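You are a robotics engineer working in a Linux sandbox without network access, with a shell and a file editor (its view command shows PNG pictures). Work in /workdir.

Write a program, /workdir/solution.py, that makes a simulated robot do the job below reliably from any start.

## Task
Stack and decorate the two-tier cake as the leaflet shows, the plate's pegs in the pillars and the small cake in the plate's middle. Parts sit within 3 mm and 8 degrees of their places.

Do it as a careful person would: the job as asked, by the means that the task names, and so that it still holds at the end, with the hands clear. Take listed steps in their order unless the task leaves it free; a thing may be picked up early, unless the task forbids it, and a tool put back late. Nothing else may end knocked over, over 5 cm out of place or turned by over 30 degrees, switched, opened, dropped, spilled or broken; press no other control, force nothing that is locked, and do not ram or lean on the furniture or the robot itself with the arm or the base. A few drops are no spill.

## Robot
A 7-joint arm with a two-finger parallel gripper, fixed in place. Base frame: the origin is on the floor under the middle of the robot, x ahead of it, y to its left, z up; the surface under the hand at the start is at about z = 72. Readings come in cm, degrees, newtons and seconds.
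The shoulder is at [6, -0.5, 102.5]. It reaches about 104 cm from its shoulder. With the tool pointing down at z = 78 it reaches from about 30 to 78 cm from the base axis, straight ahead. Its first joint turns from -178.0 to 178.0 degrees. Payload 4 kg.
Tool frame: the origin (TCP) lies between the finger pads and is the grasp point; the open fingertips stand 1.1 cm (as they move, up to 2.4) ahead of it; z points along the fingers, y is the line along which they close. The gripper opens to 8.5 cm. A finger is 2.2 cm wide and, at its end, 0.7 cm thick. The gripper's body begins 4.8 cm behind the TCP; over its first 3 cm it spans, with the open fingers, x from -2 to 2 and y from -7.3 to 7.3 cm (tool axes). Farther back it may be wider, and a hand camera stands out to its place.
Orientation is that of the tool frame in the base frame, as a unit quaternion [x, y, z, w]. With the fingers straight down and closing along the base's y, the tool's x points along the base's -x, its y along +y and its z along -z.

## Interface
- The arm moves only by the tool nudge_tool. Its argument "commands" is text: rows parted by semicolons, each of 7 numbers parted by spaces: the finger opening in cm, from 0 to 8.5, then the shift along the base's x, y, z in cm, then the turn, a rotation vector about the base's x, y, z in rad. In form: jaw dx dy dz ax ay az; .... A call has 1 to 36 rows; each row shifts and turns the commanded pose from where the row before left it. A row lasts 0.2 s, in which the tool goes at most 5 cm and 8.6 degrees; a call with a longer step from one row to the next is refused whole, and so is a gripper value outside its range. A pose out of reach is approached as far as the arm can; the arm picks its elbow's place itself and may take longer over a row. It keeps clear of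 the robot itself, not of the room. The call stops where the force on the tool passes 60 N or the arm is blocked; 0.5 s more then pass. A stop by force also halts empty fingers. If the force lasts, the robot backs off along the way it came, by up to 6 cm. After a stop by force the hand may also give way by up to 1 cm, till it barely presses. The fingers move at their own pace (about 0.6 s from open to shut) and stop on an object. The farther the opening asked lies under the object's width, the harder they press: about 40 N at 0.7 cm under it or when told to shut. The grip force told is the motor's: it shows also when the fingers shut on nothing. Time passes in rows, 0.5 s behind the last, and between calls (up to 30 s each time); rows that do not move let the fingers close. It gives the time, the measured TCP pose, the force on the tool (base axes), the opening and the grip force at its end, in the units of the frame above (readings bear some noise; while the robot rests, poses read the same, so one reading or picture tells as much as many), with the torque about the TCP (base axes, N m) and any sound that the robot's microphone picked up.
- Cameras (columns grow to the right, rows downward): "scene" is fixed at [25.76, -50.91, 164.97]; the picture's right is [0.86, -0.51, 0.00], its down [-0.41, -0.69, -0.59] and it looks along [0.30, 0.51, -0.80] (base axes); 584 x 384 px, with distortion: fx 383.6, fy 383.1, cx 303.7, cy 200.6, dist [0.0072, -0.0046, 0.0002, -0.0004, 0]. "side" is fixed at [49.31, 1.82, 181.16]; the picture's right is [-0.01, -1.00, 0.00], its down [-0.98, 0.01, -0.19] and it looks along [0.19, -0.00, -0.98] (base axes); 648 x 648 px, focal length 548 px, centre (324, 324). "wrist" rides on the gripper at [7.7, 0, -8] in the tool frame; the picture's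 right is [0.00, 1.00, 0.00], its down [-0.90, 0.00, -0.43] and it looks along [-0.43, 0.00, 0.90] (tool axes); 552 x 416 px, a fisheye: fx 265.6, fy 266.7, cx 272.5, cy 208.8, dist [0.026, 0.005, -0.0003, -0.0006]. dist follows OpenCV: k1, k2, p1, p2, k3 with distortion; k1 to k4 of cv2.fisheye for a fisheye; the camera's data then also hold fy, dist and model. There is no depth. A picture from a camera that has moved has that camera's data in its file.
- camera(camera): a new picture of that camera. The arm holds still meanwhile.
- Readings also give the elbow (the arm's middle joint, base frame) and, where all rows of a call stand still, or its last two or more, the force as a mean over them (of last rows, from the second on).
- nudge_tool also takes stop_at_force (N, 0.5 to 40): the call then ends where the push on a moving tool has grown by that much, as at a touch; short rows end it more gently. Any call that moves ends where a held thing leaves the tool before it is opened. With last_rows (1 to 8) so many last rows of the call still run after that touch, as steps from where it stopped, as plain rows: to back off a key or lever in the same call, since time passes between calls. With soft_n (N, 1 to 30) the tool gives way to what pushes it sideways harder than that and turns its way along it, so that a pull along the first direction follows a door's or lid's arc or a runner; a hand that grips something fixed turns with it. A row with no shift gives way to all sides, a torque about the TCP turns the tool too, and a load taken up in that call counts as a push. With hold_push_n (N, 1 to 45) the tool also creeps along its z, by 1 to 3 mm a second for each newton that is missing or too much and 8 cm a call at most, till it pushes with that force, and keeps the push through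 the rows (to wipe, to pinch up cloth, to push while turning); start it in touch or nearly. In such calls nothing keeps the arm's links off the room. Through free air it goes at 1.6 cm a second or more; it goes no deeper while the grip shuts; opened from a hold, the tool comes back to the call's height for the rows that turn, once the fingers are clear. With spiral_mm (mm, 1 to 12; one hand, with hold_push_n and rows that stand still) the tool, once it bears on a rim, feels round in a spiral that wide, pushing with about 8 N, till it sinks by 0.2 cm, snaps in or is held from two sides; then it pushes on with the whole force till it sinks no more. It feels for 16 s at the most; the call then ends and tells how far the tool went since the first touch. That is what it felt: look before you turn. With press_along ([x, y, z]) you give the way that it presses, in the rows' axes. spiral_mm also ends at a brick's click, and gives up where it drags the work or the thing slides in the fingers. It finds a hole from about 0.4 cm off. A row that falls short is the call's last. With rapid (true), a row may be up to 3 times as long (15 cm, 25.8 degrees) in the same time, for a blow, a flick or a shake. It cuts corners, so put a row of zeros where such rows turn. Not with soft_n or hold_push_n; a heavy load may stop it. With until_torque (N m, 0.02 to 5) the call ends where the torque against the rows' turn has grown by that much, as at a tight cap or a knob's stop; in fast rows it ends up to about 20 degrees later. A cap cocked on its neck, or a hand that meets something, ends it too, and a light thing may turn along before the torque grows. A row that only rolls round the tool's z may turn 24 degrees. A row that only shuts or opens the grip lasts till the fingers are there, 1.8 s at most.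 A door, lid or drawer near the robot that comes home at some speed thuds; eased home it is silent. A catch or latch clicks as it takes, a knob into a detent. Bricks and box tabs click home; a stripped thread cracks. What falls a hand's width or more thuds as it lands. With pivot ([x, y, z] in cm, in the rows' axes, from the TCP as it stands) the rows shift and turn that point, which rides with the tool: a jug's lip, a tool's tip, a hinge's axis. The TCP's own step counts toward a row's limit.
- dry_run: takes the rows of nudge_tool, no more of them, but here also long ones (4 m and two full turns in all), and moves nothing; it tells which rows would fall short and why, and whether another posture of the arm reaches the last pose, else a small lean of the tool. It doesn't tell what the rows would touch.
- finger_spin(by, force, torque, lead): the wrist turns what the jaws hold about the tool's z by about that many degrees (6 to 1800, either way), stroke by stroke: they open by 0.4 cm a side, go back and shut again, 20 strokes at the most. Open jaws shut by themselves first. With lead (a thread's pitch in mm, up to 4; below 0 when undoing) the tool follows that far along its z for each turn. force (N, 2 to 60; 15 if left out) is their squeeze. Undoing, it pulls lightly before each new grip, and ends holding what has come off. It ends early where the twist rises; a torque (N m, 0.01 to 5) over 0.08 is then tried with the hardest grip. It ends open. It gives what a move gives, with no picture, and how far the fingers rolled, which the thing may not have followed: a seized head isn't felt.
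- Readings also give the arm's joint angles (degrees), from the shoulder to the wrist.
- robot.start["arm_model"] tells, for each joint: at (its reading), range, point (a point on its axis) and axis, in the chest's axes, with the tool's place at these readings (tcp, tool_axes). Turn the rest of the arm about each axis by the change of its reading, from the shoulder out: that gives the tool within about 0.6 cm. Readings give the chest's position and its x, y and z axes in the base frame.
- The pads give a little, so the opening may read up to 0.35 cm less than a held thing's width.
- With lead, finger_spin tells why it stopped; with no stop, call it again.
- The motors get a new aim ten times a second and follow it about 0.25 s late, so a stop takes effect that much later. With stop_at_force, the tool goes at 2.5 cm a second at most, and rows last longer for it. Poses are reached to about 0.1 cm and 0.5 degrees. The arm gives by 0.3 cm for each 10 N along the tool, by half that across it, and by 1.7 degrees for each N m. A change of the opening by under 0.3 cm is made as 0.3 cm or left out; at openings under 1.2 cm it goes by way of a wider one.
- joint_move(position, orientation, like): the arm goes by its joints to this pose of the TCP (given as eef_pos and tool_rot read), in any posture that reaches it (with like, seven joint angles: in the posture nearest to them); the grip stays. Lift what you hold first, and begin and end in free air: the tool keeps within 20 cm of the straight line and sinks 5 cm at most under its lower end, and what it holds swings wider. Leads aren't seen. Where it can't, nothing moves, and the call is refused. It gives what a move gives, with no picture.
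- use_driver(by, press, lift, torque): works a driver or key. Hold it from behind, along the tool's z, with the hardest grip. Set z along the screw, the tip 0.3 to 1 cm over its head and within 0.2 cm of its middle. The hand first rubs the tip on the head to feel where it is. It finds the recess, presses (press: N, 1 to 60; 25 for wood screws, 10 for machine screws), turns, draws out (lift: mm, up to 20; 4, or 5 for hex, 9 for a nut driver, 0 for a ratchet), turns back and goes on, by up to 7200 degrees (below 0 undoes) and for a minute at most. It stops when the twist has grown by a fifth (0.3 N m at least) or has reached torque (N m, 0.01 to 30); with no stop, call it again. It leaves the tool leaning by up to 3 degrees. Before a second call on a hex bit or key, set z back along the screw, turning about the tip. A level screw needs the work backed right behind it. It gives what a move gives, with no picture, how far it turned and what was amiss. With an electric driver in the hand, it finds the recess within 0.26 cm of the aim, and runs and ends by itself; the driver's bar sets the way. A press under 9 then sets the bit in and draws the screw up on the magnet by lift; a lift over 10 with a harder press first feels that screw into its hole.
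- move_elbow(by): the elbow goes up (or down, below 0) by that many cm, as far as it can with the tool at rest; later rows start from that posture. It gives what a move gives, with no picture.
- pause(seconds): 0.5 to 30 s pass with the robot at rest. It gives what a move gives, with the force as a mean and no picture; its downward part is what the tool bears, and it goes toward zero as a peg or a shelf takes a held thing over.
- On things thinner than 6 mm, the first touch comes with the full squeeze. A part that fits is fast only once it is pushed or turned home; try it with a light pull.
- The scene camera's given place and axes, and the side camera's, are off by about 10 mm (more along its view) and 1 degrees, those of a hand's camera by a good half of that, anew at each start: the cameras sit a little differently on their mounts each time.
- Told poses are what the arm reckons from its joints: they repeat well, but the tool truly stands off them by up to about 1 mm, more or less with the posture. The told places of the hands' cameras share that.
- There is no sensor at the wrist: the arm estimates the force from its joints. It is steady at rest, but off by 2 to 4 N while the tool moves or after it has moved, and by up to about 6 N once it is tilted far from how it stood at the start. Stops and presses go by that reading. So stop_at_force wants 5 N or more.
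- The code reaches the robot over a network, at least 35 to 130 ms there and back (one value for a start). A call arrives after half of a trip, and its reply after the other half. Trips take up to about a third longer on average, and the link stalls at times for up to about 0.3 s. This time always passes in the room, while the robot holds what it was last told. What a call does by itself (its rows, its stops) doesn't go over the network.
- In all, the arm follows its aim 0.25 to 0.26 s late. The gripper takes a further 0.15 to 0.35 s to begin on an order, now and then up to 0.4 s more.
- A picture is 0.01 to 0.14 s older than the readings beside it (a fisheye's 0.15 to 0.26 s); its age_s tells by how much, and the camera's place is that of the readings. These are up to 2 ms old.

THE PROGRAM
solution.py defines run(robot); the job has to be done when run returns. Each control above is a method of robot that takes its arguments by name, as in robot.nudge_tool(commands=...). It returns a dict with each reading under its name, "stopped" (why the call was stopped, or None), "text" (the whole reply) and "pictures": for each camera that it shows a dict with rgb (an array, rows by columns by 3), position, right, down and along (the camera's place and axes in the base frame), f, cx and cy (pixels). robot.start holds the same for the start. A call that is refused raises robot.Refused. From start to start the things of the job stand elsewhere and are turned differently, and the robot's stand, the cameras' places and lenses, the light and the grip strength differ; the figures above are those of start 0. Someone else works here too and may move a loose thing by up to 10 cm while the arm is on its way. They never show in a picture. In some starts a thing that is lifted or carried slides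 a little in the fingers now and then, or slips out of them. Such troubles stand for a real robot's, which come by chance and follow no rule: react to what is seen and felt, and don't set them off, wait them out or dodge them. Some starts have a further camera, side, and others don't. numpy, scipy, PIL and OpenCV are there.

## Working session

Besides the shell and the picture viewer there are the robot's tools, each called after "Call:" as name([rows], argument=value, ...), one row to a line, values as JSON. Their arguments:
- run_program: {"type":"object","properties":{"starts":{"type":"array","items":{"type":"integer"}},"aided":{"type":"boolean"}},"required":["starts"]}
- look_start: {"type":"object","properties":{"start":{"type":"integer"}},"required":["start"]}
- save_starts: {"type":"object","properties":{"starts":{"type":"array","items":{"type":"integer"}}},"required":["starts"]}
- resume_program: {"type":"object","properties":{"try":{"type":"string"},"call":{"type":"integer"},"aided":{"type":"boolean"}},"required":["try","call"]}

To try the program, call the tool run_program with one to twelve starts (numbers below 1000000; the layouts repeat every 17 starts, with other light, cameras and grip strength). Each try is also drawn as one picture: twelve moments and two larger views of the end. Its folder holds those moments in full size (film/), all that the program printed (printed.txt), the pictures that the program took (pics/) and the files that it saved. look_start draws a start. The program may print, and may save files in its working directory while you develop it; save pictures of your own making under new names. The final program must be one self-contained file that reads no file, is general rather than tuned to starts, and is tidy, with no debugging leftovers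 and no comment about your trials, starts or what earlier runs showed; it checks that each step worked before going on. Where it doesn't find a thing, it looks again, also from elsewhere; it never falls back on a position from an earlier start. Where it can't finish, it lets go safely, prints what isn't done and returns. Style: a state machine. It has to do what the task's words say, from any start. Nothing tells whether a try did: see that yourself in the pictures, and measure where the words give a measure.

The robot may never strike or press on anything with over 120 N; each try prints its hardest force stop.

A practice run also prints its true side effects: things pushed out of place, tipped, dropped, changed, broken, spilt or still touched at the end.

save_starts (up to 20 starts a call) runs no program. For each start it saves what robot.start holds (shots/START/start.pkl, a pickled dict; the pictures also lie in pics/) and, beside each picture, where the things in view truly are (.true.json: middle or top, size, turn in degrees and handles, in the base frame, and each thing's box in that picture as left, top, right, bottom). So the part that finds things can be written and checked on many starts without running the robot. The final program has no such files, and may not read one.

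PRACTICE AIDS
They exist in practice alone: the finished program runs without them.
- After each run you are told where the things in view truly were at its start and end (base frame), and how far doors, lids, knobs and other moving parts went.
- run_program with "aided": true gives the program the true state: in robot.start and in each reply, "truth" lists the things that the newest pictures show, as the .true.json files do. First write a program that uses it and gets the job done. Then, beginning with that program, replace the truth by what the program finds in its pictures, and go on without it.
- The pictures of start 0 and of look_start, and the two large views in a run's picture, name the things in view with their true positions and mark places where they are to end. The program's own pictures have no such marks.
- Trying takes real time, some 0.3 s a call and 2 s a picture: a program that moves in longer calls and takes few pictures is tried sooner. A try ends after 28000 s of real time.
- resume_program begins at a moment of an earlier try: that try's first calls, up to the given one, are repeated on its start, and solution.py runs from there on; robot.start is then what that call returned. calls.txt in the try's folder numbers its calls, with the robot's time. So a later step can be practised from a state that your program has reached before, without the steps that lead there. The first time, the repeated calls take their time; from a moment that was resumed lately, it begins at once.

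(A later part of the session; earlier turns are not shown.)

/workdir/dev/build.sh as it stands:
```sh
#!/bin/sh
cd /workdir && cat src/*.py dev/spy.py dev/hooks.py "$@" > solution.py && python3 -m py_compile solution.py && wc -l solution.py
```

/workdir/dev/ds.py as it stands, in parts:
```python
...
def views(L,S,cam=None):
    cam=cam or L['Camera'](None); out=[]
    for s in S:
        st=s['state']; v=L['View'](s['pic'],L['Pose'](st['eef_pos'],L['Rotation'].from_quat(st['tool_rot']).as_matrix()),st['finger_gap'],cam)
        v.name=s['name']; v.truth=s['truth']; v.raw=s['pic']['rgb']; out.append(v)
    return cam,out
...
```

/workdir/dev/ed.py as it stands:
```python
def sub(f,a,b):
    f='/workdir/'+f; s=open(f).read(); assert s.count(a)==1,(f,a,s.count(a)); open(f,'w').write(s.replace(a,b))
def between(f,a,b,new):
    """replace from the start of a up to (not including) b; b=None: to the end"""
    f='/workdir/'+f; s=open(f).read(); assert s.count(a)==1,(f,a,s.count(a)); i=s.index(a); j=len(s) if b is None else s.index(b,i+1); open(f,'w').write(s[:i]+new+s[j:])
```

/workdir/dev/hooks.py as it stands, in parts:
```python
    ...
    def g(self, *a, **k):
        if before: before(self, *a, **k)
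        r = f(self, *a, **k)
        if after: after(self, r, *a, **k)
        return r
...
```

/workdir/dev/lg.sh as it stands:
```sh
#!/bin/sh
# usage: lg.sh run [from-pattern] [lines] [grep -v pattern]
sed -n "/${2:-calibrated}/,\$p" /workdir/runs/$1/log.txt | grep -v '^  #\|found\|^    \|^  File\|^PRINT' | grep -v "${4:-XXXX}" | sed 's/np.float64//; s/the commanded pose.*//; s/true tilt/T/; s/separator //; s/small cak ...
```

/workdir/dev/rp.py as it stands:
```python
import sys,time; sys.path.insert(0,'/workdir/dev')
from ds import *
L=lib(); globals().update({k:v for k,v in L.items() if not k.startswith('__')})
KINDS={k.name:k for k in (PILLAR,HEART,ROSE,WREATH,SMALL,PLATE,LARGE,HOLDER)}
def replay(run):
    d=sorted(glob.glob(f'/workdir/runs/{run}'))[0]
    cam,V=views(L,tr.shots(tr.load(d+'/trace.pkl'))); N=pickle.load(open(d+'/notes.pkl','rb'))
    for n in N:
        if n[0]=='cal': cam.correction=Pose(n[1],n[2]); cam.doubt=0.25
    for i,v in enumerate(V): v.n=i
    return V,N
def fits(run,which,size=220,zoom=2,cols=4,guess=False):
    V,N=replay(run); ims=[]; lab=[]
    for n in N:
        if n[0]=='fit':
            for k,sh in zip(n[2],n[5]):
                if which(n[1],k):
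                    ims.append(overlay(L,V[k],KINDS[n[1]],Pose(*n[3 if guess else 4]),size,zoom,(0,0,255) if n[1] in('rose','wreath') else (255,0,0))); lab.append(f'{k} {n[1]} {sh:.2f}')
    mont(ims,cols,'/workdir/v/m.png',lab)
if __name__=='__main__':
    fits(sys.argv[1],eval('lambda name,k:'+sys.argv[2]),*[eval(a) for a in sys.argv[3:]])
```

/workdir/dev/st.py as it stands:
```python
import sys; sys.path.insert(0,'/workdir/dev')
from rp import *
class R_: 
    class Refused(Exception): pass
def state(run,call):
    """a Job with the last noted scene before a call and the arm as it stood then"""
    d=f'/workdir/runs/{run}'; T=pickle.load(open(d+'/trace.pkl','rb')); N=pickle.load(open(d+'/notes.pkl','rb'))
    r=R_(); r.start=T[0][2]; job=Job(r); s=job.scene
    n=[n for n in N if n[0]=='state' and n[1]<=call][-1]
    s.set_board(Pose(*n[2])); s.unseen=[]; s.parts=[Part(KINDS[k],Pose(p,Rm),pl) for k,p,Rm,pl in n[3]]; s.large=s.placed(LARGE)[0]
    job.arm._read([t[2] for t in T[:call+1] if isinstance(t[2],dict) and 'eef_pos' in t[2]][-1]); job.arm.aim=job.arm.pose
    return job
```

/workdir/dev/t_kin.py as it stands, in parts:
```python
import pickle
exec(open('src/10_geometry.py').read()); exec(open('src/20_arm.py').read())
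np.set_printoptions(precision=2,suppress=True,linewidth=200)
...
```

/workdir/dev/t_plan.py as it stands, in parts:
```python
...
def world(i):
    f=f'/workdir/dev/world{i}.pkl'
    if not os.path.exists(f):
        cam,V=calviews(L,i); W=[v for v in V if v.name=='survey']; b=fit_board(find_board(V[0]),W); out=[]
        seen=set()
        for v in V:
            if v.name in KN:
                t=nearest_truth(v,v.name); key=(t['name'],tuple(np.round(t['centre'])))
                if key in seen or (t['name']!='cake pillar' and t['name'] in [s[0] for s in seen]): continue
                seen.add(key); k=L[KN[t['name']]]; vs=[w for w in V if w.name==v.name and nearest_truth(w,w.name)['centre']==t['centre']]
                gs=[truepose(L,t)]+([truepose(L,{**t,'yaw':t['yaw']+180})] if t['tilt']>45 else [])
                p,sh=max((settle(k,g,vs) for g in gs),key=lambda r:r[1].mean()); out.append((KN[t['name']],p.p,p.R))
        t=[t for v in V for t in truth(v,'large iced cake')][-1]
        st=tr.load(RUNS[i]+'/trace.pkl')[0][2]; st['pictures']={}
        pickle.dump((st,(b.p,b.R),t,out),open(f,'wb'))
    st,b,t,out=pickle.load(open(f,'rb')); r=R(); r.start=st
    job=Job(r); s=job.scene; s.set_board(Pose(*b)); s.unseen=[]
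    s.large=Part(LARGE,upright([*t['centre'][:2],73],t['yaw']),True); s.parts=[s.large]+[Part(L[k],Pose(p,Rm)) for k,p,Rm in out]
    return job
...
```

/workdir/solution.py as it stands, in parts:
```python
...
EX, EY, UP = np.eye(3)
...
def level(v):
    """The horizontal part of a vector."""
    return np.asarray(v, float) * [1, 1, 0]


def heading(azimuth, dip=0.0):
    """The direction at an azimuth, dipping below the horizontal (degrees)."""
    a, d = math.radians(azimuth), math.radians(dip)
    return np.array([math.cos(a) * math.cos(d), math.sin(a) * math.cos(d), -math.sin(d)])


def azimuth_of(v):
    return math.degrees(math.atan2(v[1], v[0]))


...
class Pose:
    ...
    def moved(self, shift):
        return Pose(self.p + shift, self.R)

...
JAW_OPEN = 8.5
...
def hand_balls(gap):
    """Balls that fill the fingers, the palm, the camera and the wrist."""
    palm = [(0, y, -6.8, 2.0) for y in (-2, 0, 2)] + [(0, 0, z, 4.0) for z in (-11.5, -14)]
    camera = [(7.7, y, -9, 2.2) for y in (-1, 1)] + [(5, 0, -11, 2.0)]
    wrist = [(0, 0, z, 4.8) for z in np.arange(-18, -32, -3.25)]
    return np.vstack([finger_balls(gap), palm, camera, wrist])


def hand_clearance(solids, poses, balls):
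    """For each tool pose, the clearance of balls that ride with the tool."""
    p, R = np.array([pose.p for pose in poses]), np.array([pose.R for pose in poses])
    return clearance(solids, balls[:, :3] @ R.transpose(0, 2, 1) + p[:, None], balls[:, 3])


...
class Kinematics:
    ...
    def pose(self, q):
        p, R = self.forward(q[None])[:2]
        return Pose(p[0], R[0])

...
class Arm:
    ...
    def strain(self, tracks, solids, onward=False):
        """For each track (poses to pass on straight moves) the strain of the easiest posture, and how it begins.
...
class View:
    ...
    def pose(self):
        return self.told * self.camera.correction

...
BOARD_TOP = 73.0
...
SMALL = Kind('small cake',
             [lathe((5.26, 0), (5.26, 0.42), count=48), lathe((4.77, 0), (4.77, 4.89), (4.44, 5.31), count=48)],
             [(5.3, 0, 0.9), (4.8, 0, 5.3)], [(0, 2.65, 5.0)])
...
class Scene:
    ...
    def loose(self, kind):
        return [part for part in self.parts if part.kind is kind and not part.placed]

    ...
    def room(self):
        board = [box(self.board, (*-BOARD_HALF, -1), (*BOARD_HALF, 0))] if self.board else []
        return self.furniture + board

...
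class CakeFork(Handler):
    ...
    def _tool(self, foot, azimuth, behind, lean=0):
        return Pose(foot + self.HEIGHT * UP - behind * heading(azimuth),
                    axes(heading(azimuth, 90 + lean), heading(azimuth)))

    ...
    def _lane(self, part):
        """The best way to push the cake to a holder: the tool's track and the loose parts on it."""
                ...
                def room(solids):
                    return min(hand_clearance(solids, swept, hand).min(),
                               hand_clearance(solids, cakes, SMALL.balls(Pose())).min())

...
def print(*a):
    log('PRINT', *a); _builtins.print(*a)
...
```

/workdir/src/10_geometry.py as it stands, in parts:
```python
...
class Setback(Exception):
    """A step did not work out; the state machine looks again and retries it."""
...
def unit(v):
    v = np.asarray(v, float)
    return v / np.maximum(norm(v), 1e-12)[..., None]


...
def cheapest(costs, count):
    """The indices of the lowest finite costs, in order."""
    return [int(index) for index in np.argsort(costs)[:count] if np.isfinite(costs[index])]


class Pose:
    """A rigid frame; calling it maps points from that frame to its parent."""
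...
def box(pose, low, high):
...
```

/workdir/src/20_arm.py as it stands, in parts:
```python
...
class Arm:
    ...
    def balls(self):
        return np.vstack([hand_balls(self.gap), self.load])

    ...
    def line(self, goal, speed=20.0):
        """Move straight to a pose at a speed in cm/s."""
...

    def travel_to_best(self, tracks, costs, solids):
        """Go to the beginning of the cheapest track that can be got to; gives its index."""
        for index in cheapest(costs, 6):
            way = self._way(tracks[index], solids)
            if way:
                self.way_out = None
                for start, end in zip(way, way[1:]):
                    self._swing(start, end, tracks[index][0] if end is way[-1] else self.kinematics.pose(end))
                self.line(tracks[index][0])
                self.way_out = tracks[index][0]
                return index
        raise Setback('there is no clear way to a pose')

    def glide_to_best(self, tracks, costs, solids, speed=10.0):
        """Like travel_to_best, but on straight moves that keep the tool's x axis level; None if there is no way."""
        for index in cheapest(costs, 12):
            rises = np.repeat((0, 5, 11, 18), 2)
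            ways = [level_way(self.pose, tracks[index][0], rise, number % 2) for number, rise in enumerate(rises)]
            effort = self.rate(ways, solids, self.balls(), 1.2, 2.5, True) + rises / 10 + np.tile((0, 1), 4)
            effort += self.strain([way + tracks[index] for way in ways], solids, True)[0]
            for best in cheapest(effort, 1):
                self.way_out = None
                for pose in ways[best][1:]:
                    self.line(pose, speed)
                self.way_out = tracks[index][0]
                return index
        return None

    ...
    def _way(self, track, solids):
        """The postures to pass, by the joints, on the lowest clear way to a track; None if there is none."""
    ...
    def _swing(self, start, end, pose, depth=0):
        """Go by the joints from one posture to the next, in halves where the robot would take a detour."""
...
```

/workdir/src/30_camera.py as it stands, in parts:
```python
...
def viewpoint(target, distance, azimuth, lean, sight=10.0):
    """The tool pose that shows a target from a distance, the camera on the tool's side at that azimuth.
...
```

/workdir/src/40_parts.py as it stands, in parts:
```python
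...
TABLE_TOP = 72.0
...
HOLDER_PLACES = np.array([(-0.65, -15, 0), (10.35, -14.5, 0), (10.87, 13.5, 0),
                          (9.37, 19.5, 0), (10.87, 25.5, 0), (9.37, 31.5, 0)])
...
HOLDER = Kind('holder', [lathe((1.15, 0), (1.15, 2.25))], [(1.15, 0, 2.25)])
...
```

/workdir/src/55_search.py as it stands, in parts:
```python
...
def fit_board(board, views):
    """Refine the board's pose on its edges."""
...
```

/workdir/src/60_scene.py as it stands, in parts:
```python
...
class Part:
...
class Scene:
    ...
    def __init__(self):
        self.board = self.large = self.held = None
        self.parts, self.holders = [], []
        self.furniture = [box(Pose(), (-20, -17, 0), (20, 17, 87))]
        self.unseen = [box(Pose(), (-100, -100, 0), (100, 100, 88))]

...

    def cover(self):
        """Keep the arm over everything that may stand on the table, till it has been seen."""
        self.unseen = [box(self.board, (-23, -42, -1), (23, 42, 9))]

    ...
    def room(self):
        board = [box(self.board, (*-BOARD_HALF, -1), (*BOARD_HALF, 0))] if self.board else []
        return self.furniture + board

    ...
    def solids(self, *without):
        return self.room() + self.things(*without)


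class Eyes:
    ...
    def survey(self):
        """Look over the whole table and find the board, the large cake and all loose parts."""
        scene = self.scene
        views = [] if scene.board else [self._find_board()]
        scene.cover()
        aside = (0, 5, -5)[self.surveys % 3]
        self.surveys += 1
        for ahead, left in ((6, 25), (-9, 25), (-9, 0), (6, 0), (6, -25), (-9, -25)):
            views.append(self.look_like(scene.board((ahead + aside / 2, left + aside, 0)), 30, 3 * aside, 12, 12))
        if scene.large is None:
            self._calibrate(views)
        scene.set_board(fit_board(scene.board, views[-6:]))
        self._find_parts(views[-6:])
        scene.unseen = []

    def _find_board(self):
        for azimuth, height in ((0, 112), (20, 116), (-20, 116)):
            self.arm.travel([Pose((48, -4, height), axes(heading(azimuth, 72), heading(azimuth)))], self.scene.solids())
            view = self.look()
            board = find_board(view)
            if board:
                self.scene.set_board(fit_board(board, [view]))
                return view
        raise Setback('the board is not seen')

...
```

```bash
cd /workdir && python3 - <<'E'
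import sys; sys.path.insert(0,'/workdir/dev')
from st import *
job=state('035_start0',700); scene=job.scene; part=scene.loose(SMALL)[0]; self=job.handlers[SMALL]; hand=hand_balls(JAW_OPEN)
foot = level(part.middle) + BOARD_TOP * UP
holder=scene.holders[0]; azimuth = azimuth_of(holder.pose.p - foot); print(azimuth)
stop = holder.pose.p - self.STOP * heading(azimuth)
touch, end = self._tool(stop, azimuth, self.TOUCH), self._tool(stop, azimuth, self.DEEP)
for turn,lean in itertools.product((0,7,14,28),(0,12,24)):
    start=self._tool(foot, azimuth + turn, self.CLEAR, lean); track=[start.moved(7 * UP), start, touch, end.moved(1.5 * end.x), end.moved(8 * UP)]
    print(turn,lean,hand_clearance(scene.room(),track,hand),job.arm.strain([track],scene.room())[0])
try: print(self._lane(part)[1])
except Setback as e: print(e)
E
grep "found small" runs/035_start0/log.txt | head -3; tail -3 runs/035_start0/solution.py | cut -c1-100; grep -n "entries" runs/035_start0/solution.py | head -2
```

```text
76.32340533579335
0 0 [-0.81 -1.77  2.48  2.48 10.48] [0.16]
0 12 [-0.23 -0.23  2.48  2.48 10.48] [0.14]
0 24 [-0.37 -0.37  2.48  2.48 10.48] [0.14]
7 0 [-0.33 -1.88  2.48  2.48 10.48] [0.17]
7 12 [ 0.24  0.24  2.48  2.48 10.48] [0.16]
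7 24 [ 0.09  0.09  2.48  2.48 10.48] [0.15]
14 0 [-0.26 -1.91  2.48  2.48 10.48] [0.19]
14 12 [ 0.75  0.48  2.48  2.48 10.48] [0.17]
14 24 [ 0.6   0.6   2.48  2.48 10.48] [0.16]
28 0 [-0.86 -1.76  2.48  2.48 10.48] [0.27]
28 12 [-0.26 -0.26  2.48  2.48 10.48] [0.2]
28 24 [-0.41 -0.41  2.48  2.48 10.48] [0.18]
[]
@   found small cake at [ 58.43 -39.66  75.64] tilt 17 err [ 0.03 -0.16  0.04] true tilt 11 yaw -118.0
@   found small cake at [ 58.36 -39.74  75.71] tilt 17 err [-0.04 -0.14  0.11] true tilt 11 yaw -119.0
@   found small cake at [ 58.49 -39.52  75.57] tilt 8 err [ 0.09  0.08 -0.03] true tilt 11 yaw -119.0
_hook(Eyes, 'measure_top_tier', after=lambda s, r: log('@   top tier miss', r[:2], _err(SMALL, s.sce
_hook(CakeFork, '_push', before=lambda s, g, a: log('@   push to', g, round(a)))
_hook(CakeFork, '_stroke', before=lambda s, g: log('@   stroke', round(norm(g), 2)))
1830:        entries = np.array(list(itertools.product((0, 14, -14, 28, -28), (0, 12, 24))))     # turn and lean
1835:            starts = [self._tool(foot, azimuth + turn, self.CLEAR, lean) for turn, lean in entries]
```

```bash
cd /workdir && python3 - <<'E'
import sys; sys.path.insert(0,'dev')
from ed import *
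between('src/60_scene.py',"        self.furniture = [box(Pose(), (-20, -17, 0)","    def cover(self):",'''        self.stand, self.furniture = box(Pose(), (-20, -17, 0), (20, 17, 87)), []
        self.unseen = [box(Pose(), (-100, -100, 0), (100, 100, 88))]

    def set_board(self, board):
        self.board = board
        self.holders = [Part(HOLDER, board * Pose(place), True) for place in HOLDER_PLACES]

    def furnish(self):
        """The board lies in the middle of a table, with a bench behind it and a cart at its right."""
        self.furniture = [box(Pose(self.board.p), *corners) for corners in (
            ((-23, -42, -30), (23, 42, TABLE_TOP - BOARD_TOP)), ((21.5, -60, -30), (80, 60, 16)),
            ((25, -60, -30), (80, 60, 33)), ((30, -60, -30), (80, 60, 44)), ((-40, -90, -30), (40, -44, 19)))]

''')
sub('src/60_scene.py',"(-23, -42, -1), (23, 42, 9)","(-23, -42, -30), (23, 42, 9)")
sub('src/60_scene.py',"return self.furniture + board","return [self.stand] + self.furniture + board")
sub('src/60_scene.py',"""        scene.set_board(fit_board(scene.board, views[-6:]))
""","""        scene.set_board(fit_board(scene.board, views[-6:]))
        if len(scene.parts) == 1:
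            scene.furnish()
""")
sub('src/60_scene.py',"""                self.scene.set_board(fit_board(board, [view]))
""","""                self.scene.set_board(fit_board(board, [view]))
                self.scene.furnish()
""")
between('src/20_arm.py',"    def travel_to_best(self","    def glide_to_best(",'''    def travel_to_best(self, tracks, costs, solids):
        """Go to the beginning of the cheapest track that can be got to; gives its index."""
        for _ in range(2):
            for index in cheapest(costs, 6):
                way = self._way(tracks[index], solids)
                if way:
                    self.way_out = None
                    for start, end in zip(way, way[1:]):
                        self._swing(start, end, tracks[index][0] if end is way[-1] else self.kinematics.pose(end))
                    self.line(tracks[index][0])
                    self.way_out = tracks[index][0]
                    return index
            self._climb(solids)
        raise Setback('there is no clear way to a pose')

    def _climb(self, solids):
        """Make the straight move that gains the most room without coming nearer to anything."""
        shifts = [up * UP - back * self.pose.z - pull * unit(level(self.pose.p))
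                  for up, back, pull in itertools.product((0, 5, 10), (0, 6), (0, 6))]
        tracks = [[self.pose.moved(share * shift) for share in (0, 0.15, 0.3, 0.6, 1)] for shift in shifts]
        room = np.array([hand_clearance(solids, track, self.balls()) for track in tracks])
        costs = np.where(room.min(1) > min(room[0, 0] - 0.1, 2), -np.minimum(room[:, -1], 10), np.inf)
        for index in cheapest(costs + self.strain(tracks, solids, True)[0], 1):
            self.way_out = None
            self.line(tracks[index][-1], 8)

''')
sub('dev/st.py',"s.set_board(Pose(*n[2]));","s.set_board(Pose(*n[2])); s.furnish();")
sub('dev/t_plan.py',"s.set_board(Pose(*b));","s.set_board(Pose(*b)); s.furnish();")
E
cat dev/res.sh; cat dev/resume.py 2>/dev/null; python3 - <<'E'
import sys; sys.path.insert(0,'/workdir/dev')
from st import *
job=state('035_start9',427); s=job.scene; arm=job.arm; s.cover()
goal=viewpoint(s.board((6+2.5,30,0)),30,15,12,12); so=s.solids()
print(arm._way([goal],so) is not None)
arm.line=lambda g,sp: print('line',g.p-arm.pose.p)
arm._climb(so)
E
```

```text
#!/bin/sh
# usage: res.sh run call
cd /workdir && echo "_resume('$1', $2)" > /tmp/res_args.py && sh dev/build.sh dev/resume.py /tmp/res_args.py


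# ---- development: go on from a saved state
def _resume(run, call):
    notes = _pickle.load(open(f'/workdir/runs/{run}/notes.pkl', 'rb'))
    first = _pickle.load(open(f'/workdir/runs/{run}/trace.pkl', 'rb'))[0][2]
    _, _, board, parts, corr, gain, centred = [n for n in notes if n[0] == 'state' and n[1] == call][0]
    kinds = {k.name: k for k in (LARGE, *Job.ORDER)}; init = Job.__init__; _BASE[0] = call
    def start(job, robot):
        robot.start = {**first, **robot.pause(seconds=0.5), 'arm_model': first['arm_model']}
        now, robot.start = robot.start, first; robot.trace[0] = ('start', {}, first)
        init(job, robot); job.arm._read(now); job.arm.aim = job.arm.pose; job.arm.jaw = min(now['finger_gap'], 8.5)
        sc = job.scene; sc.set_board(Pose(*board)); sc.unseen = []
        sc.parts = [Part(kinds[k], Pose(p, R), placed) for k, p, R, placed in parts]; sc.large = sc.parts[0]
        cam = job.eyes.camera; cam.correction = Pose(*corr); cam.gain = gain; cam.doubt = 0.25; job.centred = centred
        robot.notes.append(('cal', *corr)); log('@ calibrated before')
        def once(): del job.survey; return job.choose
        job.survey = once
    Job.__init__ = start
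True
line [-8.02  0.14 13.16]
```

```bash
cd /workdir && sed -i 's/sc.set_board(Pose(\*board)); sc.unseen/sc.set_board(Pose(*board)); sc.furnish(); sc.unseen/' dev/resume.py && sh dev/build.sh
```

```text
2296 solution.py
```

Call:
run_program(starts=[0,7,8,9,10,11], aided=true)

```text
start 0: the program ran to its end; ended at 1412 s after 932 calls; force stops 0; side effects: none; picture: runs/036_start0/film.png
truly, at the start (base frame, cm): large iced cake middle [72.5, -3.7, 76.8], turned -4.0 degrees; cake pillar middle [70.9, 10.8, 74.1], turned 157.0 degrees; cake pillar middle [68.9, 21.9, 74.1], turned -133.0 degrees; cake pillar middle [57.8, -6.9, 74.1], turned -88.0 degrees; cake pillar middle [52.1, -4.7, 74.1], turned 131.0 degrees; sugar rose middle [59.0, -26.9, 75.3], turned 50.0 degrees; separator plate middle [50.0, 21.4, 73.7], turned -135.0 degrees; small iced cake middle [58.4, -39.5, 75.6], turned -118.0 degrees; sugar wreath middle [73.0, -36.6, 73.6], turned 149.0 degrees; heart topper middle [52.2, -19.8, 73.7], turned 122.0 degrees
truly, at the end (base frame, cm): large iced cake middle [72.7, -3.6, 76.8], turned -4.0 degrees; cake pillar middle [75.8, -7.2, 82.7], turned 154.0 degrees; cake pillar middle [76.3, -0.5, 82.7], turned 53.0 degrees; cake pillar middle [69.5, 0.0, 82.7], turned 96.0 degrees; cake pillar middle [69.0, -6.7, 82.7], turned 124.0 degrees; sugar rose middle [72.7, -3.6, 81.0], turned 111.0 degrees; separator plate middle [72.6, -3.6, 86.4], turned 176.0 degrees; small iced cake middle [58.5, -39.6, 75.6], turned -119.0 degrees; sugar wreath middle [73.0, -36.5, 73.6], turned 149.0 degrees; heart topper middle [52.3, -19.8, 73.7], turned 122.0 degrees; two-tier cake leaflet middle [95.7, 3.1, 100.5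], turned -93.0 degrees; green prep board middle [64.4, -3.0, 73.6], turned -90.0 degrees; pasta roller crank middle [95.3, -29.5, 92.8], turned to -0.0 degrees (shut 0.0, open 360.0)
truly, parts that move: pasta roller crank turns from 0 (shut) to 360 (open) degrees: -0 at the start, -0 to -0 on the way, -0 at the end; pasta roller front roll turns from 0 (shut) to 360 (open) degrees: 0 at the start, 0 to 0 on the way, 0 at the end; pasta roller back roll turns from 0 (shut) to 360 (open) degrees: -0 at the start, -0 to -0 on the way, -0 at the end; cooking apple basket slides from 0 (shut) to 250 (open) mm: 0 at the start, 0 to 0 on the way, 0 at the end
Setback: the hand met something beside the small cake.
Setback: the hand met something beside the small cake.
Setback: the hand met something beside the small cake.
Setback: the hand met something beside the small cake.
Setback: the hand met something beside the small cake.
Setback: the hand met something beside the small cake.
Setback: the hand met something beside the small cake.
Setback: the hand met something beside the small cake.
Setback: the hand met something beside the small cake.
Setback: the hand met something beside the small cake.
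Not done: small cake, wreath, heart.

start 7: the program ran to its end; ended at 1939 s after 1344 calls; force stops 0; side effects: none; picture: runs/036_start7/film.png
truly, at the start (base frame, cm): large iced cake middle [59.8, 1.4, 76.8], turned -91.0 degrees; cake pillar middle [67.8, 22.7, 74.1], turned 5.0 degrees; cake pillar middle [63.5, 26.4, 74.1], turned -2.0 degrees; cake pillar middle [62.7, 33.8, 74.1], turned -55.0 degrees; cake pillar middle [69.3, 30.8, 74.1], turned 55.0 degrees; sugar rose middle [55.7, -34.4, 75.3], turned 80.0 degrees; separator plate middle [49.4, 26.7, 73.7], turned -75.0 degrees; small iced cake middle [52.9, -16.6, 75.6], turned 3.0 degrees; sugar wreath middle [70.0, -29.3, 73.6], turned 87.0 degrees; heart topper middle [66.6, -14.4, 73.7], turned 37.0 degrees; green prep board middle [61.3, 1.4, 73.6], turned -91.0 degrees
truly, at the end (base frame, cm): large iced cake middle [60.0, 1.4, 76.8], turned -91.0 degrees; cake pillar middle [56.6, 4.8, 82.7], turned 68.0 degrees; cake pillar middle [63.4, 4.7, 82.7], turned 48.0 degrees; cake pillar middle [63.4, -2.1, 82.7], turned 95.0 degrees; cake pillar middle [56.5, -2.0, 82.7], turned 157.0 degrees; sugar rose middle [59.9, 1.4, 81.0], turned 94.0 degrees; separator plate middle [59.9, 1.3, 86.4], turned -90.0 degrees; small iced cake middle [60.0, 1.3, 89.7], turned 2.0 degrees; sugar wreath middle [60.1, 1.3, 92.8], turned 101.0 degrees; heart topper middle [78.3, 13.9, 73.4], turned 81.0 degrees; green prep board middle [61.4, 1.4, 73.6], turned -91.0 degrees; two-tier cake leaflet middle [98.8, 8.7, 100.6], turned -80.0 degrees; pasta roller crank middle [95.3, -24.5, 92.8], turned to -0.0 degrees (shut 0.0, open 360.0)
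truly, parts that move: pasta roller crank turns from 0 (shut) to 360 (open) degrees: -0 at the start, -0 to -0 on the way, -0 at the end; cooking apple basket slides from 0 (shut) to 250 (open) mm: 0 at the start, 0 to 0 on the way, 0 at the end; pasta roller front roll turns from 0 (shut) to 360 (open) degrees: 0 at the start, 0 to 0 on the way, 0 at the end; pasta roller back roll turns from 0 (shut) to 360 (open) degrees: -0 at the start, -0 to -0 on the way, -0 at the end
Setback: the pillar has slid in the fingers.
Setback: the small cake is not in the middle of the plate.
Setback: the heart is not seen in its place.
Setback: the heart is not seen in its place.
Setback: the heart does not sit in its place.
Setback: the heart has slid in the fingers.
Setback: the heart is not seen in its place.
Setback: the heart cannot be reached.
Setback: the heart cannot be reached.
Setback: the heart cannot be reached.
Not done: heart, centring the small cake.

start 8: the program ran to its end; ended at 1225 s after 819 calls; force stops 0; side effects: none; picture: runs/036_start8/film.png
truly, at the start (base frame, cm): large iced cake middle [51.8, -3.8, 76.8], turned 87.0 degrees; cake pillar middle [56.2, 29.0, 74.1], turned 142.0 degrees; cake pillar middle [57.9, 22.6, 74.1], turned -16.0 degrees; cake pillar middle [51.2, 15.8, 74.1], turned 122.0 degrees; cake pillar middle [56.4, 9.7, 74.1], turned -59.0 degrees; sugar rose middle [50.8, -35.1, 75.3], turned 97.0 degrees; separator plate middle [41.9, 21.7, 73.7], turned -55.0 degrees; small iced cake middle [56.3, -24.9, 75.6], turned 157.0 degrees; sugar wreath middle [58.1, -37.2, 73.6], turned -27.0 degrees; heart topper middle [41.7, -38.9, 73.3], turned 171.0 degrees; green prep board middle [49.1, -3.5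, 73.6], turned -92.0 degrees; pasta roller crank middle [80.3, -29.5, 92.8], turned to -0.0 degrees (shut 0.0, open 360.0); two-tier cake leaflet middle [82.4, 10.2, 100.6], turned -85.0 degrees; bench cloth middle [92.3, -1.3, 87.1], its own corners [[85.5, 7.1, 87.3], [85.0, -8.7, 87.1], [98.7, -9.5, 87.1], [99.2, 6.3, 87.1]], 100% lying open
truly, at the end (base frame, cm): large iced cake middle [51.8, -3.4, 76.8], turned 87.0 degrees; cake pillar middle [48.6, 0.1, 82.7], turned 49.0 degrees; cake pillar middle [48.3, -6.7, 82.7], turned 155.0 degrees; cake pillar middle [55.1, -7.0, 82.7], turned -26.0 degrees; cake pillar middle [55.4, -0.2, 82.7], turned -171.0 degrees; sugar rose middle [51.8, -3.4, 81.0], turned 117.0 degrees; separator plate middle [51.9, -3.4, 86.4], turned -92.0 degrees; small iced cake middle [51.9, -3.4, 89.8], turned 158.0 degrees; sugar wreath middle [51.9, -3.3, 93.1], turned -7.0 degrees; heart topper middle [52.0, -3.3, 94.2], turned -3.0 degrees; two-tier cake leaflet middle [82.4, 10.2, 100.6], turned -85.0 degrees; green prep board middle [49.0, -3.1, 73.6], turned -92.0 degrees
truly, parts that move: pasta roller crank turns from 0 (shut) to 360 (open) degrees: -0 at the start, -0 to -0 on the way, -0 at the end; cooking apple basket slides from 0 (shut) to 250 (open) mm: 0 at the start, 0 to 0 on the way, 0 at the end; pasta roller front roll turns from 0 (shut) to 360 (open) degrees: 0 at the start, 0 to 0 on the way, 0 at the end; pasta roller back roll turns from 0 (shut) to 360 (open) degrees: -0 at the start, -0 to -0 on the way, -0 at the end
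Setback: the hand met something beside the small cake.
The cake is stacked and decorated.

start 9: the program ran to its end; ended at 2476 s after 1750 calls; force stops 0; side effects: none; picture: runs/036_start9/film.png
truly, at the start (base frame, cm): large iced cake middle [57.5, -2.5, 76.8], turned -90.0 degrees; cake pillar middle [68.5, 29.0, 77.2], turned -90.0 degrees; cake pillar middle [62.6, 31.7, 74.0], turned -156.0 degrees; cake pillar middle [64.3, 18.2, 74.1], turned 150.0 degrees; cake pillar middle [69.5, 15.4, 74.1], turned -59.0 degrees; sugar rose middle [69.0, -27.9, 75.3], turned -109.0 degrees; separator plate middle [50.7, 21.1, 73.7], turned 166.0 degrees; small iced cake middle [43.1, -29.1, 75.6], turned -174.0 degrees; sugar wreath middle [68.2, -35.6, 73.6], turned -180.0 degrees; heart topper middle [63.8, -22.7, 73.7], turned 171.0 degrees; green prep board middle [59.0, -2.5, 73.6], turned -90.0 degrees
truly, at the end (base frame, cm): large iced cake middle [57.7, -2.3, 76.8], turned -90.0 degrees; cake pillar middle [61.0, 1.1, 82.7], turned -120.0 degrees; cake pillar middle [61.1, -5.7, 82.7], turned 126.0 degrees; cake pillar middle [54.3, -5.8, 82.7], turned 114.0 degrees; cake pillar middle [54.2, 1.0, 82.7], turned 60.0 degrees; sugar rose middle [57.7, -2.3, 81.0], turned -37.0 degrees; separator plate middle [57.7, -2.4, 86.4], turned 91.0 degrees; small iced cake middle [57.7, -2.4, 89.7], turned -174.0 degrees; sugar wreath middle [57.7, -2.4, 92.9], turned -179.0 degrees; heart topper middle [99.3, -11.3, 20.7], turned -81.0 degrees; green prep board middle [59.2, -2.3, 73.6], turned -90.0 degrees; two-tier cake leaflet middle [93.3, 4.9, 100.6], turned -85.0 degrees
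truly, parts that move: pasta roller crank turns from 0 (shut) to 360 (open) degrees: -0 at the start, -0 to -0 on the way, -0 at the end; cooking apple basket slides from 0 (shut) to 250 (open) mm: 0 at the start, 0 to 0 on the way, 0 at the end; pasta roller front roll turns from 0 (shut) to 360 (open) degrees: 0 at the start, 0 to 0 on the way, 0 at the end; pasta roller back roll turns from 0 (shut) to 360 (open) degrees: -0 at the start, -0 to -0 on the way, -0 at the end
Setback: the arm refuses a move.
Setback: the small cake is not seen on the plate.
Setback: the heart is not seen in its place.
Setback: no heart is seen.
Setback: no heart is seen.
Setback: no heart is seen.
Setback: no heart is seen.
Setback: no heart is seen.
Setback: no heart is seen.
Setback: no heart is seen.
Setback: no heart is seen.
Setback: no heart is seen.
Not done: heart.

start 10: the program ran to its end; ended at 1326 s after 911 calls; force stops 0; side effects: none; picture: runs/036_start10/film.png
truly, at the start (base frame, cm): large iced cake middle [61.5, -0.2, 76.8], turned 172.0 degrees; cake pillar middle [62.2, 31.4, 77.2], turned -89.0 degrees; cake pillar middle [54.9, 18.7, 74.1], turned 32.0 degrees; cake pillar middle [66.5, 19.1, 74.1], turned -22.0 degrees; cake pillar middle [58.8, 26.2, 74.1], turned -111.0 degrees; sugar rose middle [48.1, -16.5, 75.3], turned -34.0 degrees; separator plate middle [42.8, 24.5, 73.7], turned -48.0 degrees; small iced cake middle [45.6, -30.3, 75.6], turned -98.0 degrees; sugar wreath middle [40.1, -18.9, 73.6], turned 88.0 degrees; heart topper middle [61.9, -24.9, 73.7], turned -23.0 degrees; green prep board middle [53.5, -0.4, 73.6], turned -89.0 degrees
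truly, at the end (base frame, cm): large iced cake middle [61.5, 0.0, 76.8], turned 172.0 degrees; cake pillar middle [57.6, -2.9, 82.7], turned -54.0 degrees; cake pillar middle [65.3, 2.9, 82.7], turned 54.0 degrees; cake pillar middle [64.4, -3.9, 82.7], turned -31.0 degrees; cake pillar middle [58.6, 3.8, 82.7], turned 19.0 degrees; sugar rose middle [61.5, 0.0, 81.0], turned 14.0 degrees; separator plate middle [61.4, 0.0, 86.4], turned -98.0 degrees; small iced cake middle [61.3, 0.0, 89.8], turned -106.0 degrees; sugar wreath middle [61.3, 0.1, 93.1], turned 124.0 degrees; heart topper middle [61.3, 0.1, 94.2], turned 173.0 degrees; two-tier cake leaflet middle [88.6, 8.2, 100.7], turned -80.0 degrees; pasta roller crank middle [85.3, -24.5, 92.8], turned to -0.0 degrees (shut 0.0, open 360.0); green prep board middle [53.5, -0.2, 73.6], turned -89.0 degrees
truly, parts that move: pasta roller crank turns from 0 (shut) to 360 (open) degrees: -0 at the start, -0 to -0 on the way, -0 at the end; pasta roller front roll turns from 0 (shut) to 360 (open) degrees: 0 at the start, 0 to 0 on the way, 0 at the end; pasta roller back roll turns from 0 (shut) to 360 (open) degrees: -0 at the start, -0 to -0 on the way, -0 at the end; cooking apple basket slides from 0 (shut) to 250 (open) mm: 0 at the start, 0 to 0 on the way, 0 at the end
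Setback: the holes of the large cake are not seen.
Setback: the pillar has slid in the fingers.
Setback: the separator plate has moved.
The cake is stacked and decorated.

start 11: the program ran to its end; ended at 1614 s after 1191 calls; force stops 0; side effects: none; picture: runs/036_start11/film.png
truly, at the start (base frame, cm): large iced cake middle [58.5, -8.5, 76.8], turned 87.0 degrees; cake pillar middle [72.1, -8.5, 74.1], turned 8.0 degrees; cake pillar middle [75.0, 17.7, 74.1], turned 1.0 degrees; cake pillar middle [74.3, 7.8, 74.1], turned -66.0 degrees; cake pillar middle [71.9, 12.7, 74.1], turned 28.0 degrees; sugar rose middle [75.0, -1.3, 75.3], turned 144.0 degrees; separator plate middle [54.0, 16.0, 73.7], turned -101.0 degrees; small iced cake middle [53.7, -29.5, 75.6], turned -125.0 degrees; sugar wreath middle [73.6, -42.6, 73.6], turned 6.0 degrees; heart topper middle [74.0, -22.5, 73.7], turned 41.0 degrees
truly, at the end (base frame, cm): large iced cake middle [58.6, -8.5, 76.8], turned 87.0 degrees; cake pillar middle [55.4, -4.9, 82.7], turned 66.0 degrees; cake pillar middle [55.0, -11.7, 82.7], turned 139.0 degrees; cake pillar middle [61.8, -12.1, 82.7], turned 65.0 degrees; cake pillar middle [62.2, -5.3, 82.7], turned 64.0 degrees; sugar rose middle [58.6, -8.5, 81.0], turned 170.0 degrees; separator plate middle [58.6, -8.6, 86.4], turned -93.0 degrees; small iced cake middle [58.6, -8.5, 89.8], turned -118.0 degrees; sugar wreath middle [58.7, -8.5, 93.1], turned 11.0 degrees; heart topper middle [58.6, -8.5, 94.2], turned -2.0 degrees; green prep board middle [67.6, -8.3, 73.6], turned -88.0 degrees
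truly, parts that move: pasta roller crank turns from 0 (shut) to 360 (open) degrees: -0 at the start, -0 to -0 on the way, -0 at the end; pasta roller front roll turns from 0 (shut) to 360 (open) degrees: 0 at the start, 0 to 0 on the way, 0 at the end; pasta roller back roll turns from 0 (shut) to 360 (open) degrees: -0 at the start, -0 to -0 on the way, -0 at the end; cooking apple basket slides from 0 (shut) to 250 (open) mm: 0 at the start, 0 to 0 on the way, 0 at the end
Setback: the fingers met something beside the pillar.
Setback: the fingers missed the plate.
The cake is stacked and decorated.
```

```bash
cd /workdir; grep -B7 -m2 "SETBACK the hand met" runs/036_start0/log.txt | cut -c1-210 | grep -v "fit\|NOT"; grep -B3 -m1 "SETBACK the hand met" runs/036_start8/log.txt | cut -c1-210; sh dev/lg.sh 036_start7 "== take small" 75 "dots\|fit large"
```

```text
  #526 joint t=784.0 p=[58.54, -44.52, 83.56] gap=8.47/0.1 F=[0.9, 1.6, 1.0] 
  #527 nudge t=784.7 p=[58.52, -44.52, 83.69] gap=8.47/0.1 F=[0.6, 0.1, -0.4] 
  #529 camera 74
  #530 nudge t=787.1 p=[58.45, -44.5, 80.1] gap=8.47/0.2 F=[0.2, 0.9, 1.0] 
  #531 nudge t=789.0 p=[58.59, -44.55, 77.89] gap=8.47/0.0 F=[0.7, -0.6, 0.2] stopped in row 7: the force on the tool changed by as much as was asked; the commanded pose now lies on the row's line, as far along
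@ SETBACK the hand met something beside the small cake
--
  #570 joint t=851.9 p=[58.49, -44.56, 83.56] gap=8.47/0.1 F=[1.4, -0.3, -0.6] 
  #571 nudge t=852.7 p=[58.5, -44.54, 83.57] gap=8.47/0.0 F=[1.4, -0.5, -0.6] 
  #573 camera 83
  #574 nudge t=855.0 p=[58.55, -44.49, 80.13] gap=8.47/0.0 F=[0.4, -0.2, 1.2] 
  #575 nudge t=857.0 p=[58.62, -44.58, 77.89] gap=8.47/0.0 F=[1.1, -0.3, 2.2] stopped in row 7: the force on the tool changed by as much as was asked; the commanded pose now lies on the row's line, as far along
@ SETBACK the hand met something beside the small cake
@   fit small cake pics [65, 66, 67] shares [0.98 0.98 1.  ] moved [ 0.02 -0.   -0.02] turn 0.2 at [ 56.29 -24.96  75.63] tilt 0 err [-0.01 -0.06  0.03] true tilt 0 yaw 157.0
  #459 nudge t=752.6 p=[54.42, -29.55, 80.03] gap=8.52/0.1 F=[0.6, -0.8, -0.5] 
  #460 nudge t=754.0 p=[54.51, -29.59, 79.17] gap=8.52/0.2 F=[0.9, -0.2, 0.4] stopped in row 4: the force on the tool changed by as much as was asked; the commanded pose now lies on the row's line, as far along
@ SETBACK the hand met something beside the small cake
== take small [52.87 -16.74 75.71] call 508 pic 73
fit small pics [73, 74] shares [0.99 0.85] moved [-0.01 -0.01 -0.07] turn 1.3 at [52.87 -16.75 75.64] tilt 1 err [-0.03 -0.15 0.04] T 0 yaw 3.0
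fit small pics [73, 74, 75] shares [0.98 0.86 1.] moved [-0.01 0.01 -0.02] turn 0.6 at [52.85 -16.75 75.63] tilt 1 err [-0.05 -0.15 0.03] T 0 yaw 3.0
see ahead 3.09 gap 8.55/0.3 [-1.7 -1.6 0.] at [54.3 -16.14 75.65] tilt 0 err [0. -0.04 0.05] T 0 yaw 3.0
hold small [3.09 0.08 0.89] z [0. 0. -1.] x [0.93 0.37 0.] at [54.3 -16.14 75.65] tilt 0 err [0. -0.04 0.05] T 0 yaw 3.0 my yaw 0.0
see ahead 3.01 gap 8.55/0.5 [-3.2 -1.9 -0.1] at [54.83 -15.98 75.65] tilt 0 err [0.03 -0.08 0.05] T 0 yaw 4.0
stroke 0.7
see ahead 2.26 gap 8.51/1.6 [-1.8 -1.6 -0.1] at [54.85 -16.01 75.65] tilt 0 err [-0.05 -0.11 0.05] T 0 yaw 4.0
stroke 0.7
see ahead 1.57 gap 8.51/1.7 [-1.2 0.4 0.3] at [54.83 -16.03 75.65] tilt 0 err [-0.07 -0.13 0.05] T 0 yaw 5.0
stroke 0.7
see ahead 0.86 gap 8.55/0.1 [-0.8 1.2 -0.3] at [54.86 -16.01 75.65] tilt 0 err [-0.04 -0.11 0.05] T 0 yaw 6.0
stroke 0.46
see ahead 0.48 gap 8.55/0.5 [-0.9 0.6 -1.2] at [54.93 -16.05 75.65] tilt 0 err [0.03 -0.15 0.05] T 0 yaw 6.0
see ahead 0.49 gap 8.55/0.2 [1.7 -0.7 -0.2] at [54.56 -16.24 75.65] tilt 0 err [0.06 -0.14 0.05] T 0 yaw 6.0
hold small [0.51 0.08 0.86] z [0.01 -0.01 -1.] x [0.93 0.37 0.] at [54.56 -16.24 75.65] tilt 0 err [0.06 -0.14 0.05] T 0 yaw 6.0 my yaw 0.0
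== measure small [54.56 -16.24 75.65] call 562 pic 83
see ahead 0.72 gap 7.99/2.4 [0.4 -1. -5.3] at [54.72 -16.13 81.8] tilt 0 err [0.22 -0.03 0.2] T 0 yaw 6.0
hold small [0.74 0.09 0.8] z [0.01 -0.01 -1.] x [0.93 0.37 0.] at [54.72 -16.13 81.8] tilt 0 err [0.22 -0.03 0.2] T 0 yaw 6.0 my yaw 0.0
== put small [54.72 -16.13 81.8] call 564 pic 84
glide 1 0.14 [59.25 1.22 93.64] z [-0. -0. -1.] x [0.97 0.26 -0.] q [1. 35. -0. 77. 0. 67. 13.]
see ahead 0.75 gap 7.99/3.2 [0.5 0.1 -1.6] at [60.02 1.32 92.83] tilt 1 err [0.32 -0.08 0.13] T 1 yaw -1.0
hold small [0.77 0.1 0.8] z [0.01 -0.01 -1.] x [0.93 0.37 0.] at [60.02 1.32 92.83] tilt 1 err [0.32 -0.08 0.13] T 1 yaw -1.0 my yaw -7.0
== release small [60. 1.23 89.86] call 581 pic 85
see ahead 0.50 gap 8.55/1.1 [0.9 0.5 2.2] at [59.79 1.26 89.86] tilt 0 err [-0.01 -0.14 0.06] T 0 yaw 0.0
stroke 3.0
see ahead 0.90 gap 8.55/0.3 [0.9 -0.9 -0.4] at [57.94 0.81 89.86] tilt 0 err [0.04 -0.09 0.06] T 0 yaw 0.0
stroke 3.0
see ahead 1.28 gap 8.51/0.1 [0.2 -1.3 -1.6] at [57.94 0.68 89.86] tilt 0 err [0.04 -0.12 0.06] T 0 yaw 2.0
stroke 3.0
see ahead 3.13 gap 8.51/0.0 [1.2 0.3 0.4] at [59.34 1.19 89.86] tilt 0 err [0.04 -0.11 0.06] T 0 yaw 3.0
stroke 3.0
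see ahead 3.19 gap 8.51/0.1 [1. 0.1 0.3] at [57.63 0.66 89.86] tilt 0 err [0.03 -0.14 0.06] T 0 yaw 2.0
== check small [57.63 0.66 89.86] call 614 pic 90
fit plate pics [90] shares [0.66] moved [-0.21 -0.03 -0.] turn 0.0 at [59.8 1.2 86.46] tilt 0 err [-0.1 -0.1 0.06] T 0 yaw -91.0
top tier miss [2.24 0.53] at [57.55 0.67 89.86] tilt 0 err [-0.05 -0.13 0.06] T 0 yaw 2.0 []
== survey small [57.55 0.67 89.86] call 618 pic 91
== choose at 646
== centre small [57.55 0.67 89.86] call 648 pic 97
fit plate pics [97] shares [0.66] moved [0.02 -0.01 0.] turn 0.0 at [59.82 1.2 86.46] tilt 0 err [-0.08 -0.1 0.06] T 0 yaw -91.0
top tier miss [2.23 0.53] at [57.59 0.67 89.86] tilt 0 err [-0.01 -0.13 0.06] T 0 yaw 2.0 []
push to [59.82 1.2 87.21] 13
creep left 0.07 (-3,10,3) (0,-7,0) [-2. 0.7 1.6] None
fit plate pics [98] shares [1.] moved [0.19 0.09 0.01] turn 0.0 at [60. 1.29 86.47] tilt 0 err [0. -0.11 0.07] T 0 yaw -90.0
top tier miss [0.22 0.13] at [59.79 1.15 89.86] tilt 0 err [-0.01 -0.15 0.06] T 0 yaw 2.0 []
push to [60.21 1.41 87.21] 32
creep left 0.08 (-1,-8,0) (3,6,3) [-3. -1.9 1.4] None
fit plate pics [99] shares [1.] moved [0.01 0. -0.01] turn 0.0 at [60.01 1.29 86.46] tilt 0 err [-0.09 -0.11 0.06] T 0 yaw -90.0
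top tier miss [-0.24 -0.05] at [60.26 1.34 89.86] tilt 0 err [-0.04 -0.16 0.06] T 0 yaw 1.0 []
push to [60.01 1.28 87.21] -167
creep left 0.04 (-3,8,-8) (4,0,0) [2.6 1.2 0.3] None
fit plate pics [100] shares [1.] moved [-0.14 -0.08 -0.01] turn 0.0 at [59.88 1.21 86.45] tilt 0 err [-0.02 -0.09 0.05] T 0 yaw -90.0
top tier miss [-0.16 -0.01] at [60.03 1.22 89.86] tilt 0 err [0.03 -0.08 0.06] T 0 yaw 1.0 []
push to [59.72 1.2 87.21] -175
creep left 0.11 (5,-3,-2) (7,8,-3) [2.7 0. -0.3] None
fit plate pics [101] shares [1.] moved [0.01 0.01 -0.] turn 0.0 at [59.88 1.21 86.46] tilt 0 err [-0.02 -0.09 0.06] T 0 yaw -90.0
top tier miss [0.11 0.02] at [59.77 1.19 89.86] tilt 0 err [-0.03 -0.11 0.06] T 0 yaw 2.0 []
push to [59.93 1.23 87.21] 12
creep left 0.13 (5,-9,-4) (-4,7,10) [-2.4 -1. 0.9] None
fit plate pics [102] shares [1.] moved [0.13 0.02 -0.] turn 0.0 at [60.02 1.23 86.46] tilt 0 err [0.02 -0.07 0.06] T 0 yaw -91.0
top tier miss [0.1 0.04] at [59.91 1.2 89.86] tilt 0 err [0.01 -0.1 0.06] T 0 yaw 2.0 []
push to [60.16 1.29 87.21] 21
creep left 0.07 (-8,-5,11) (6,2,1) [-1.5 -1.4 0.7] None
fit plate pics [103] shares [1.] moved [0. -0.02 -0.02] turn 0.0 at [60.02 1.22 86.45] tilt 0 err [0.02 -0.08 0.05] T 0 yaw -91.0
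top tier miss [-0.25 -0.05] at [60.27 1.26 89.86] tilt 0 err [-0.03 -0.14 0.06] T 0 yaw 1.0 []
SETBACK the small is not in the middle of the plate
== recover small [60.27 1.26 89.86] call 726 pic 104
== survey small [60.27 1.26 89.86] call 727 pic 104
== choose at 751
== centre small [60.27 1.26 89.86] call 753 pic 110
fit plate pics [110] shares [1.] moved [-0.01 0.02 0.] turn 0.0 at [60.01 1.24 86.46] tilt 0 err [0.01 -0.06 0.06] T 0 yaw -91.0
top tier miss [-0.24 -0.04] at [60.25 1.28 89.86] tilt 0 err [-0.05 -0.12 0.06] T 0 yaw 1.0 []
push to [60.01 1.24 87.21] -170
creep left 0.04 (0,-8,-1) (-3,-1,0) [1.2 -0.1 0.5] None
fit plate pics [111] shares [1.] moved [-0.13 -0.04 -0.01] turn 0.0 at [59.89 1.2 86.45] tilt 0 err [-0.01 -0.1 0.05] T 0 yaw -90.0
```

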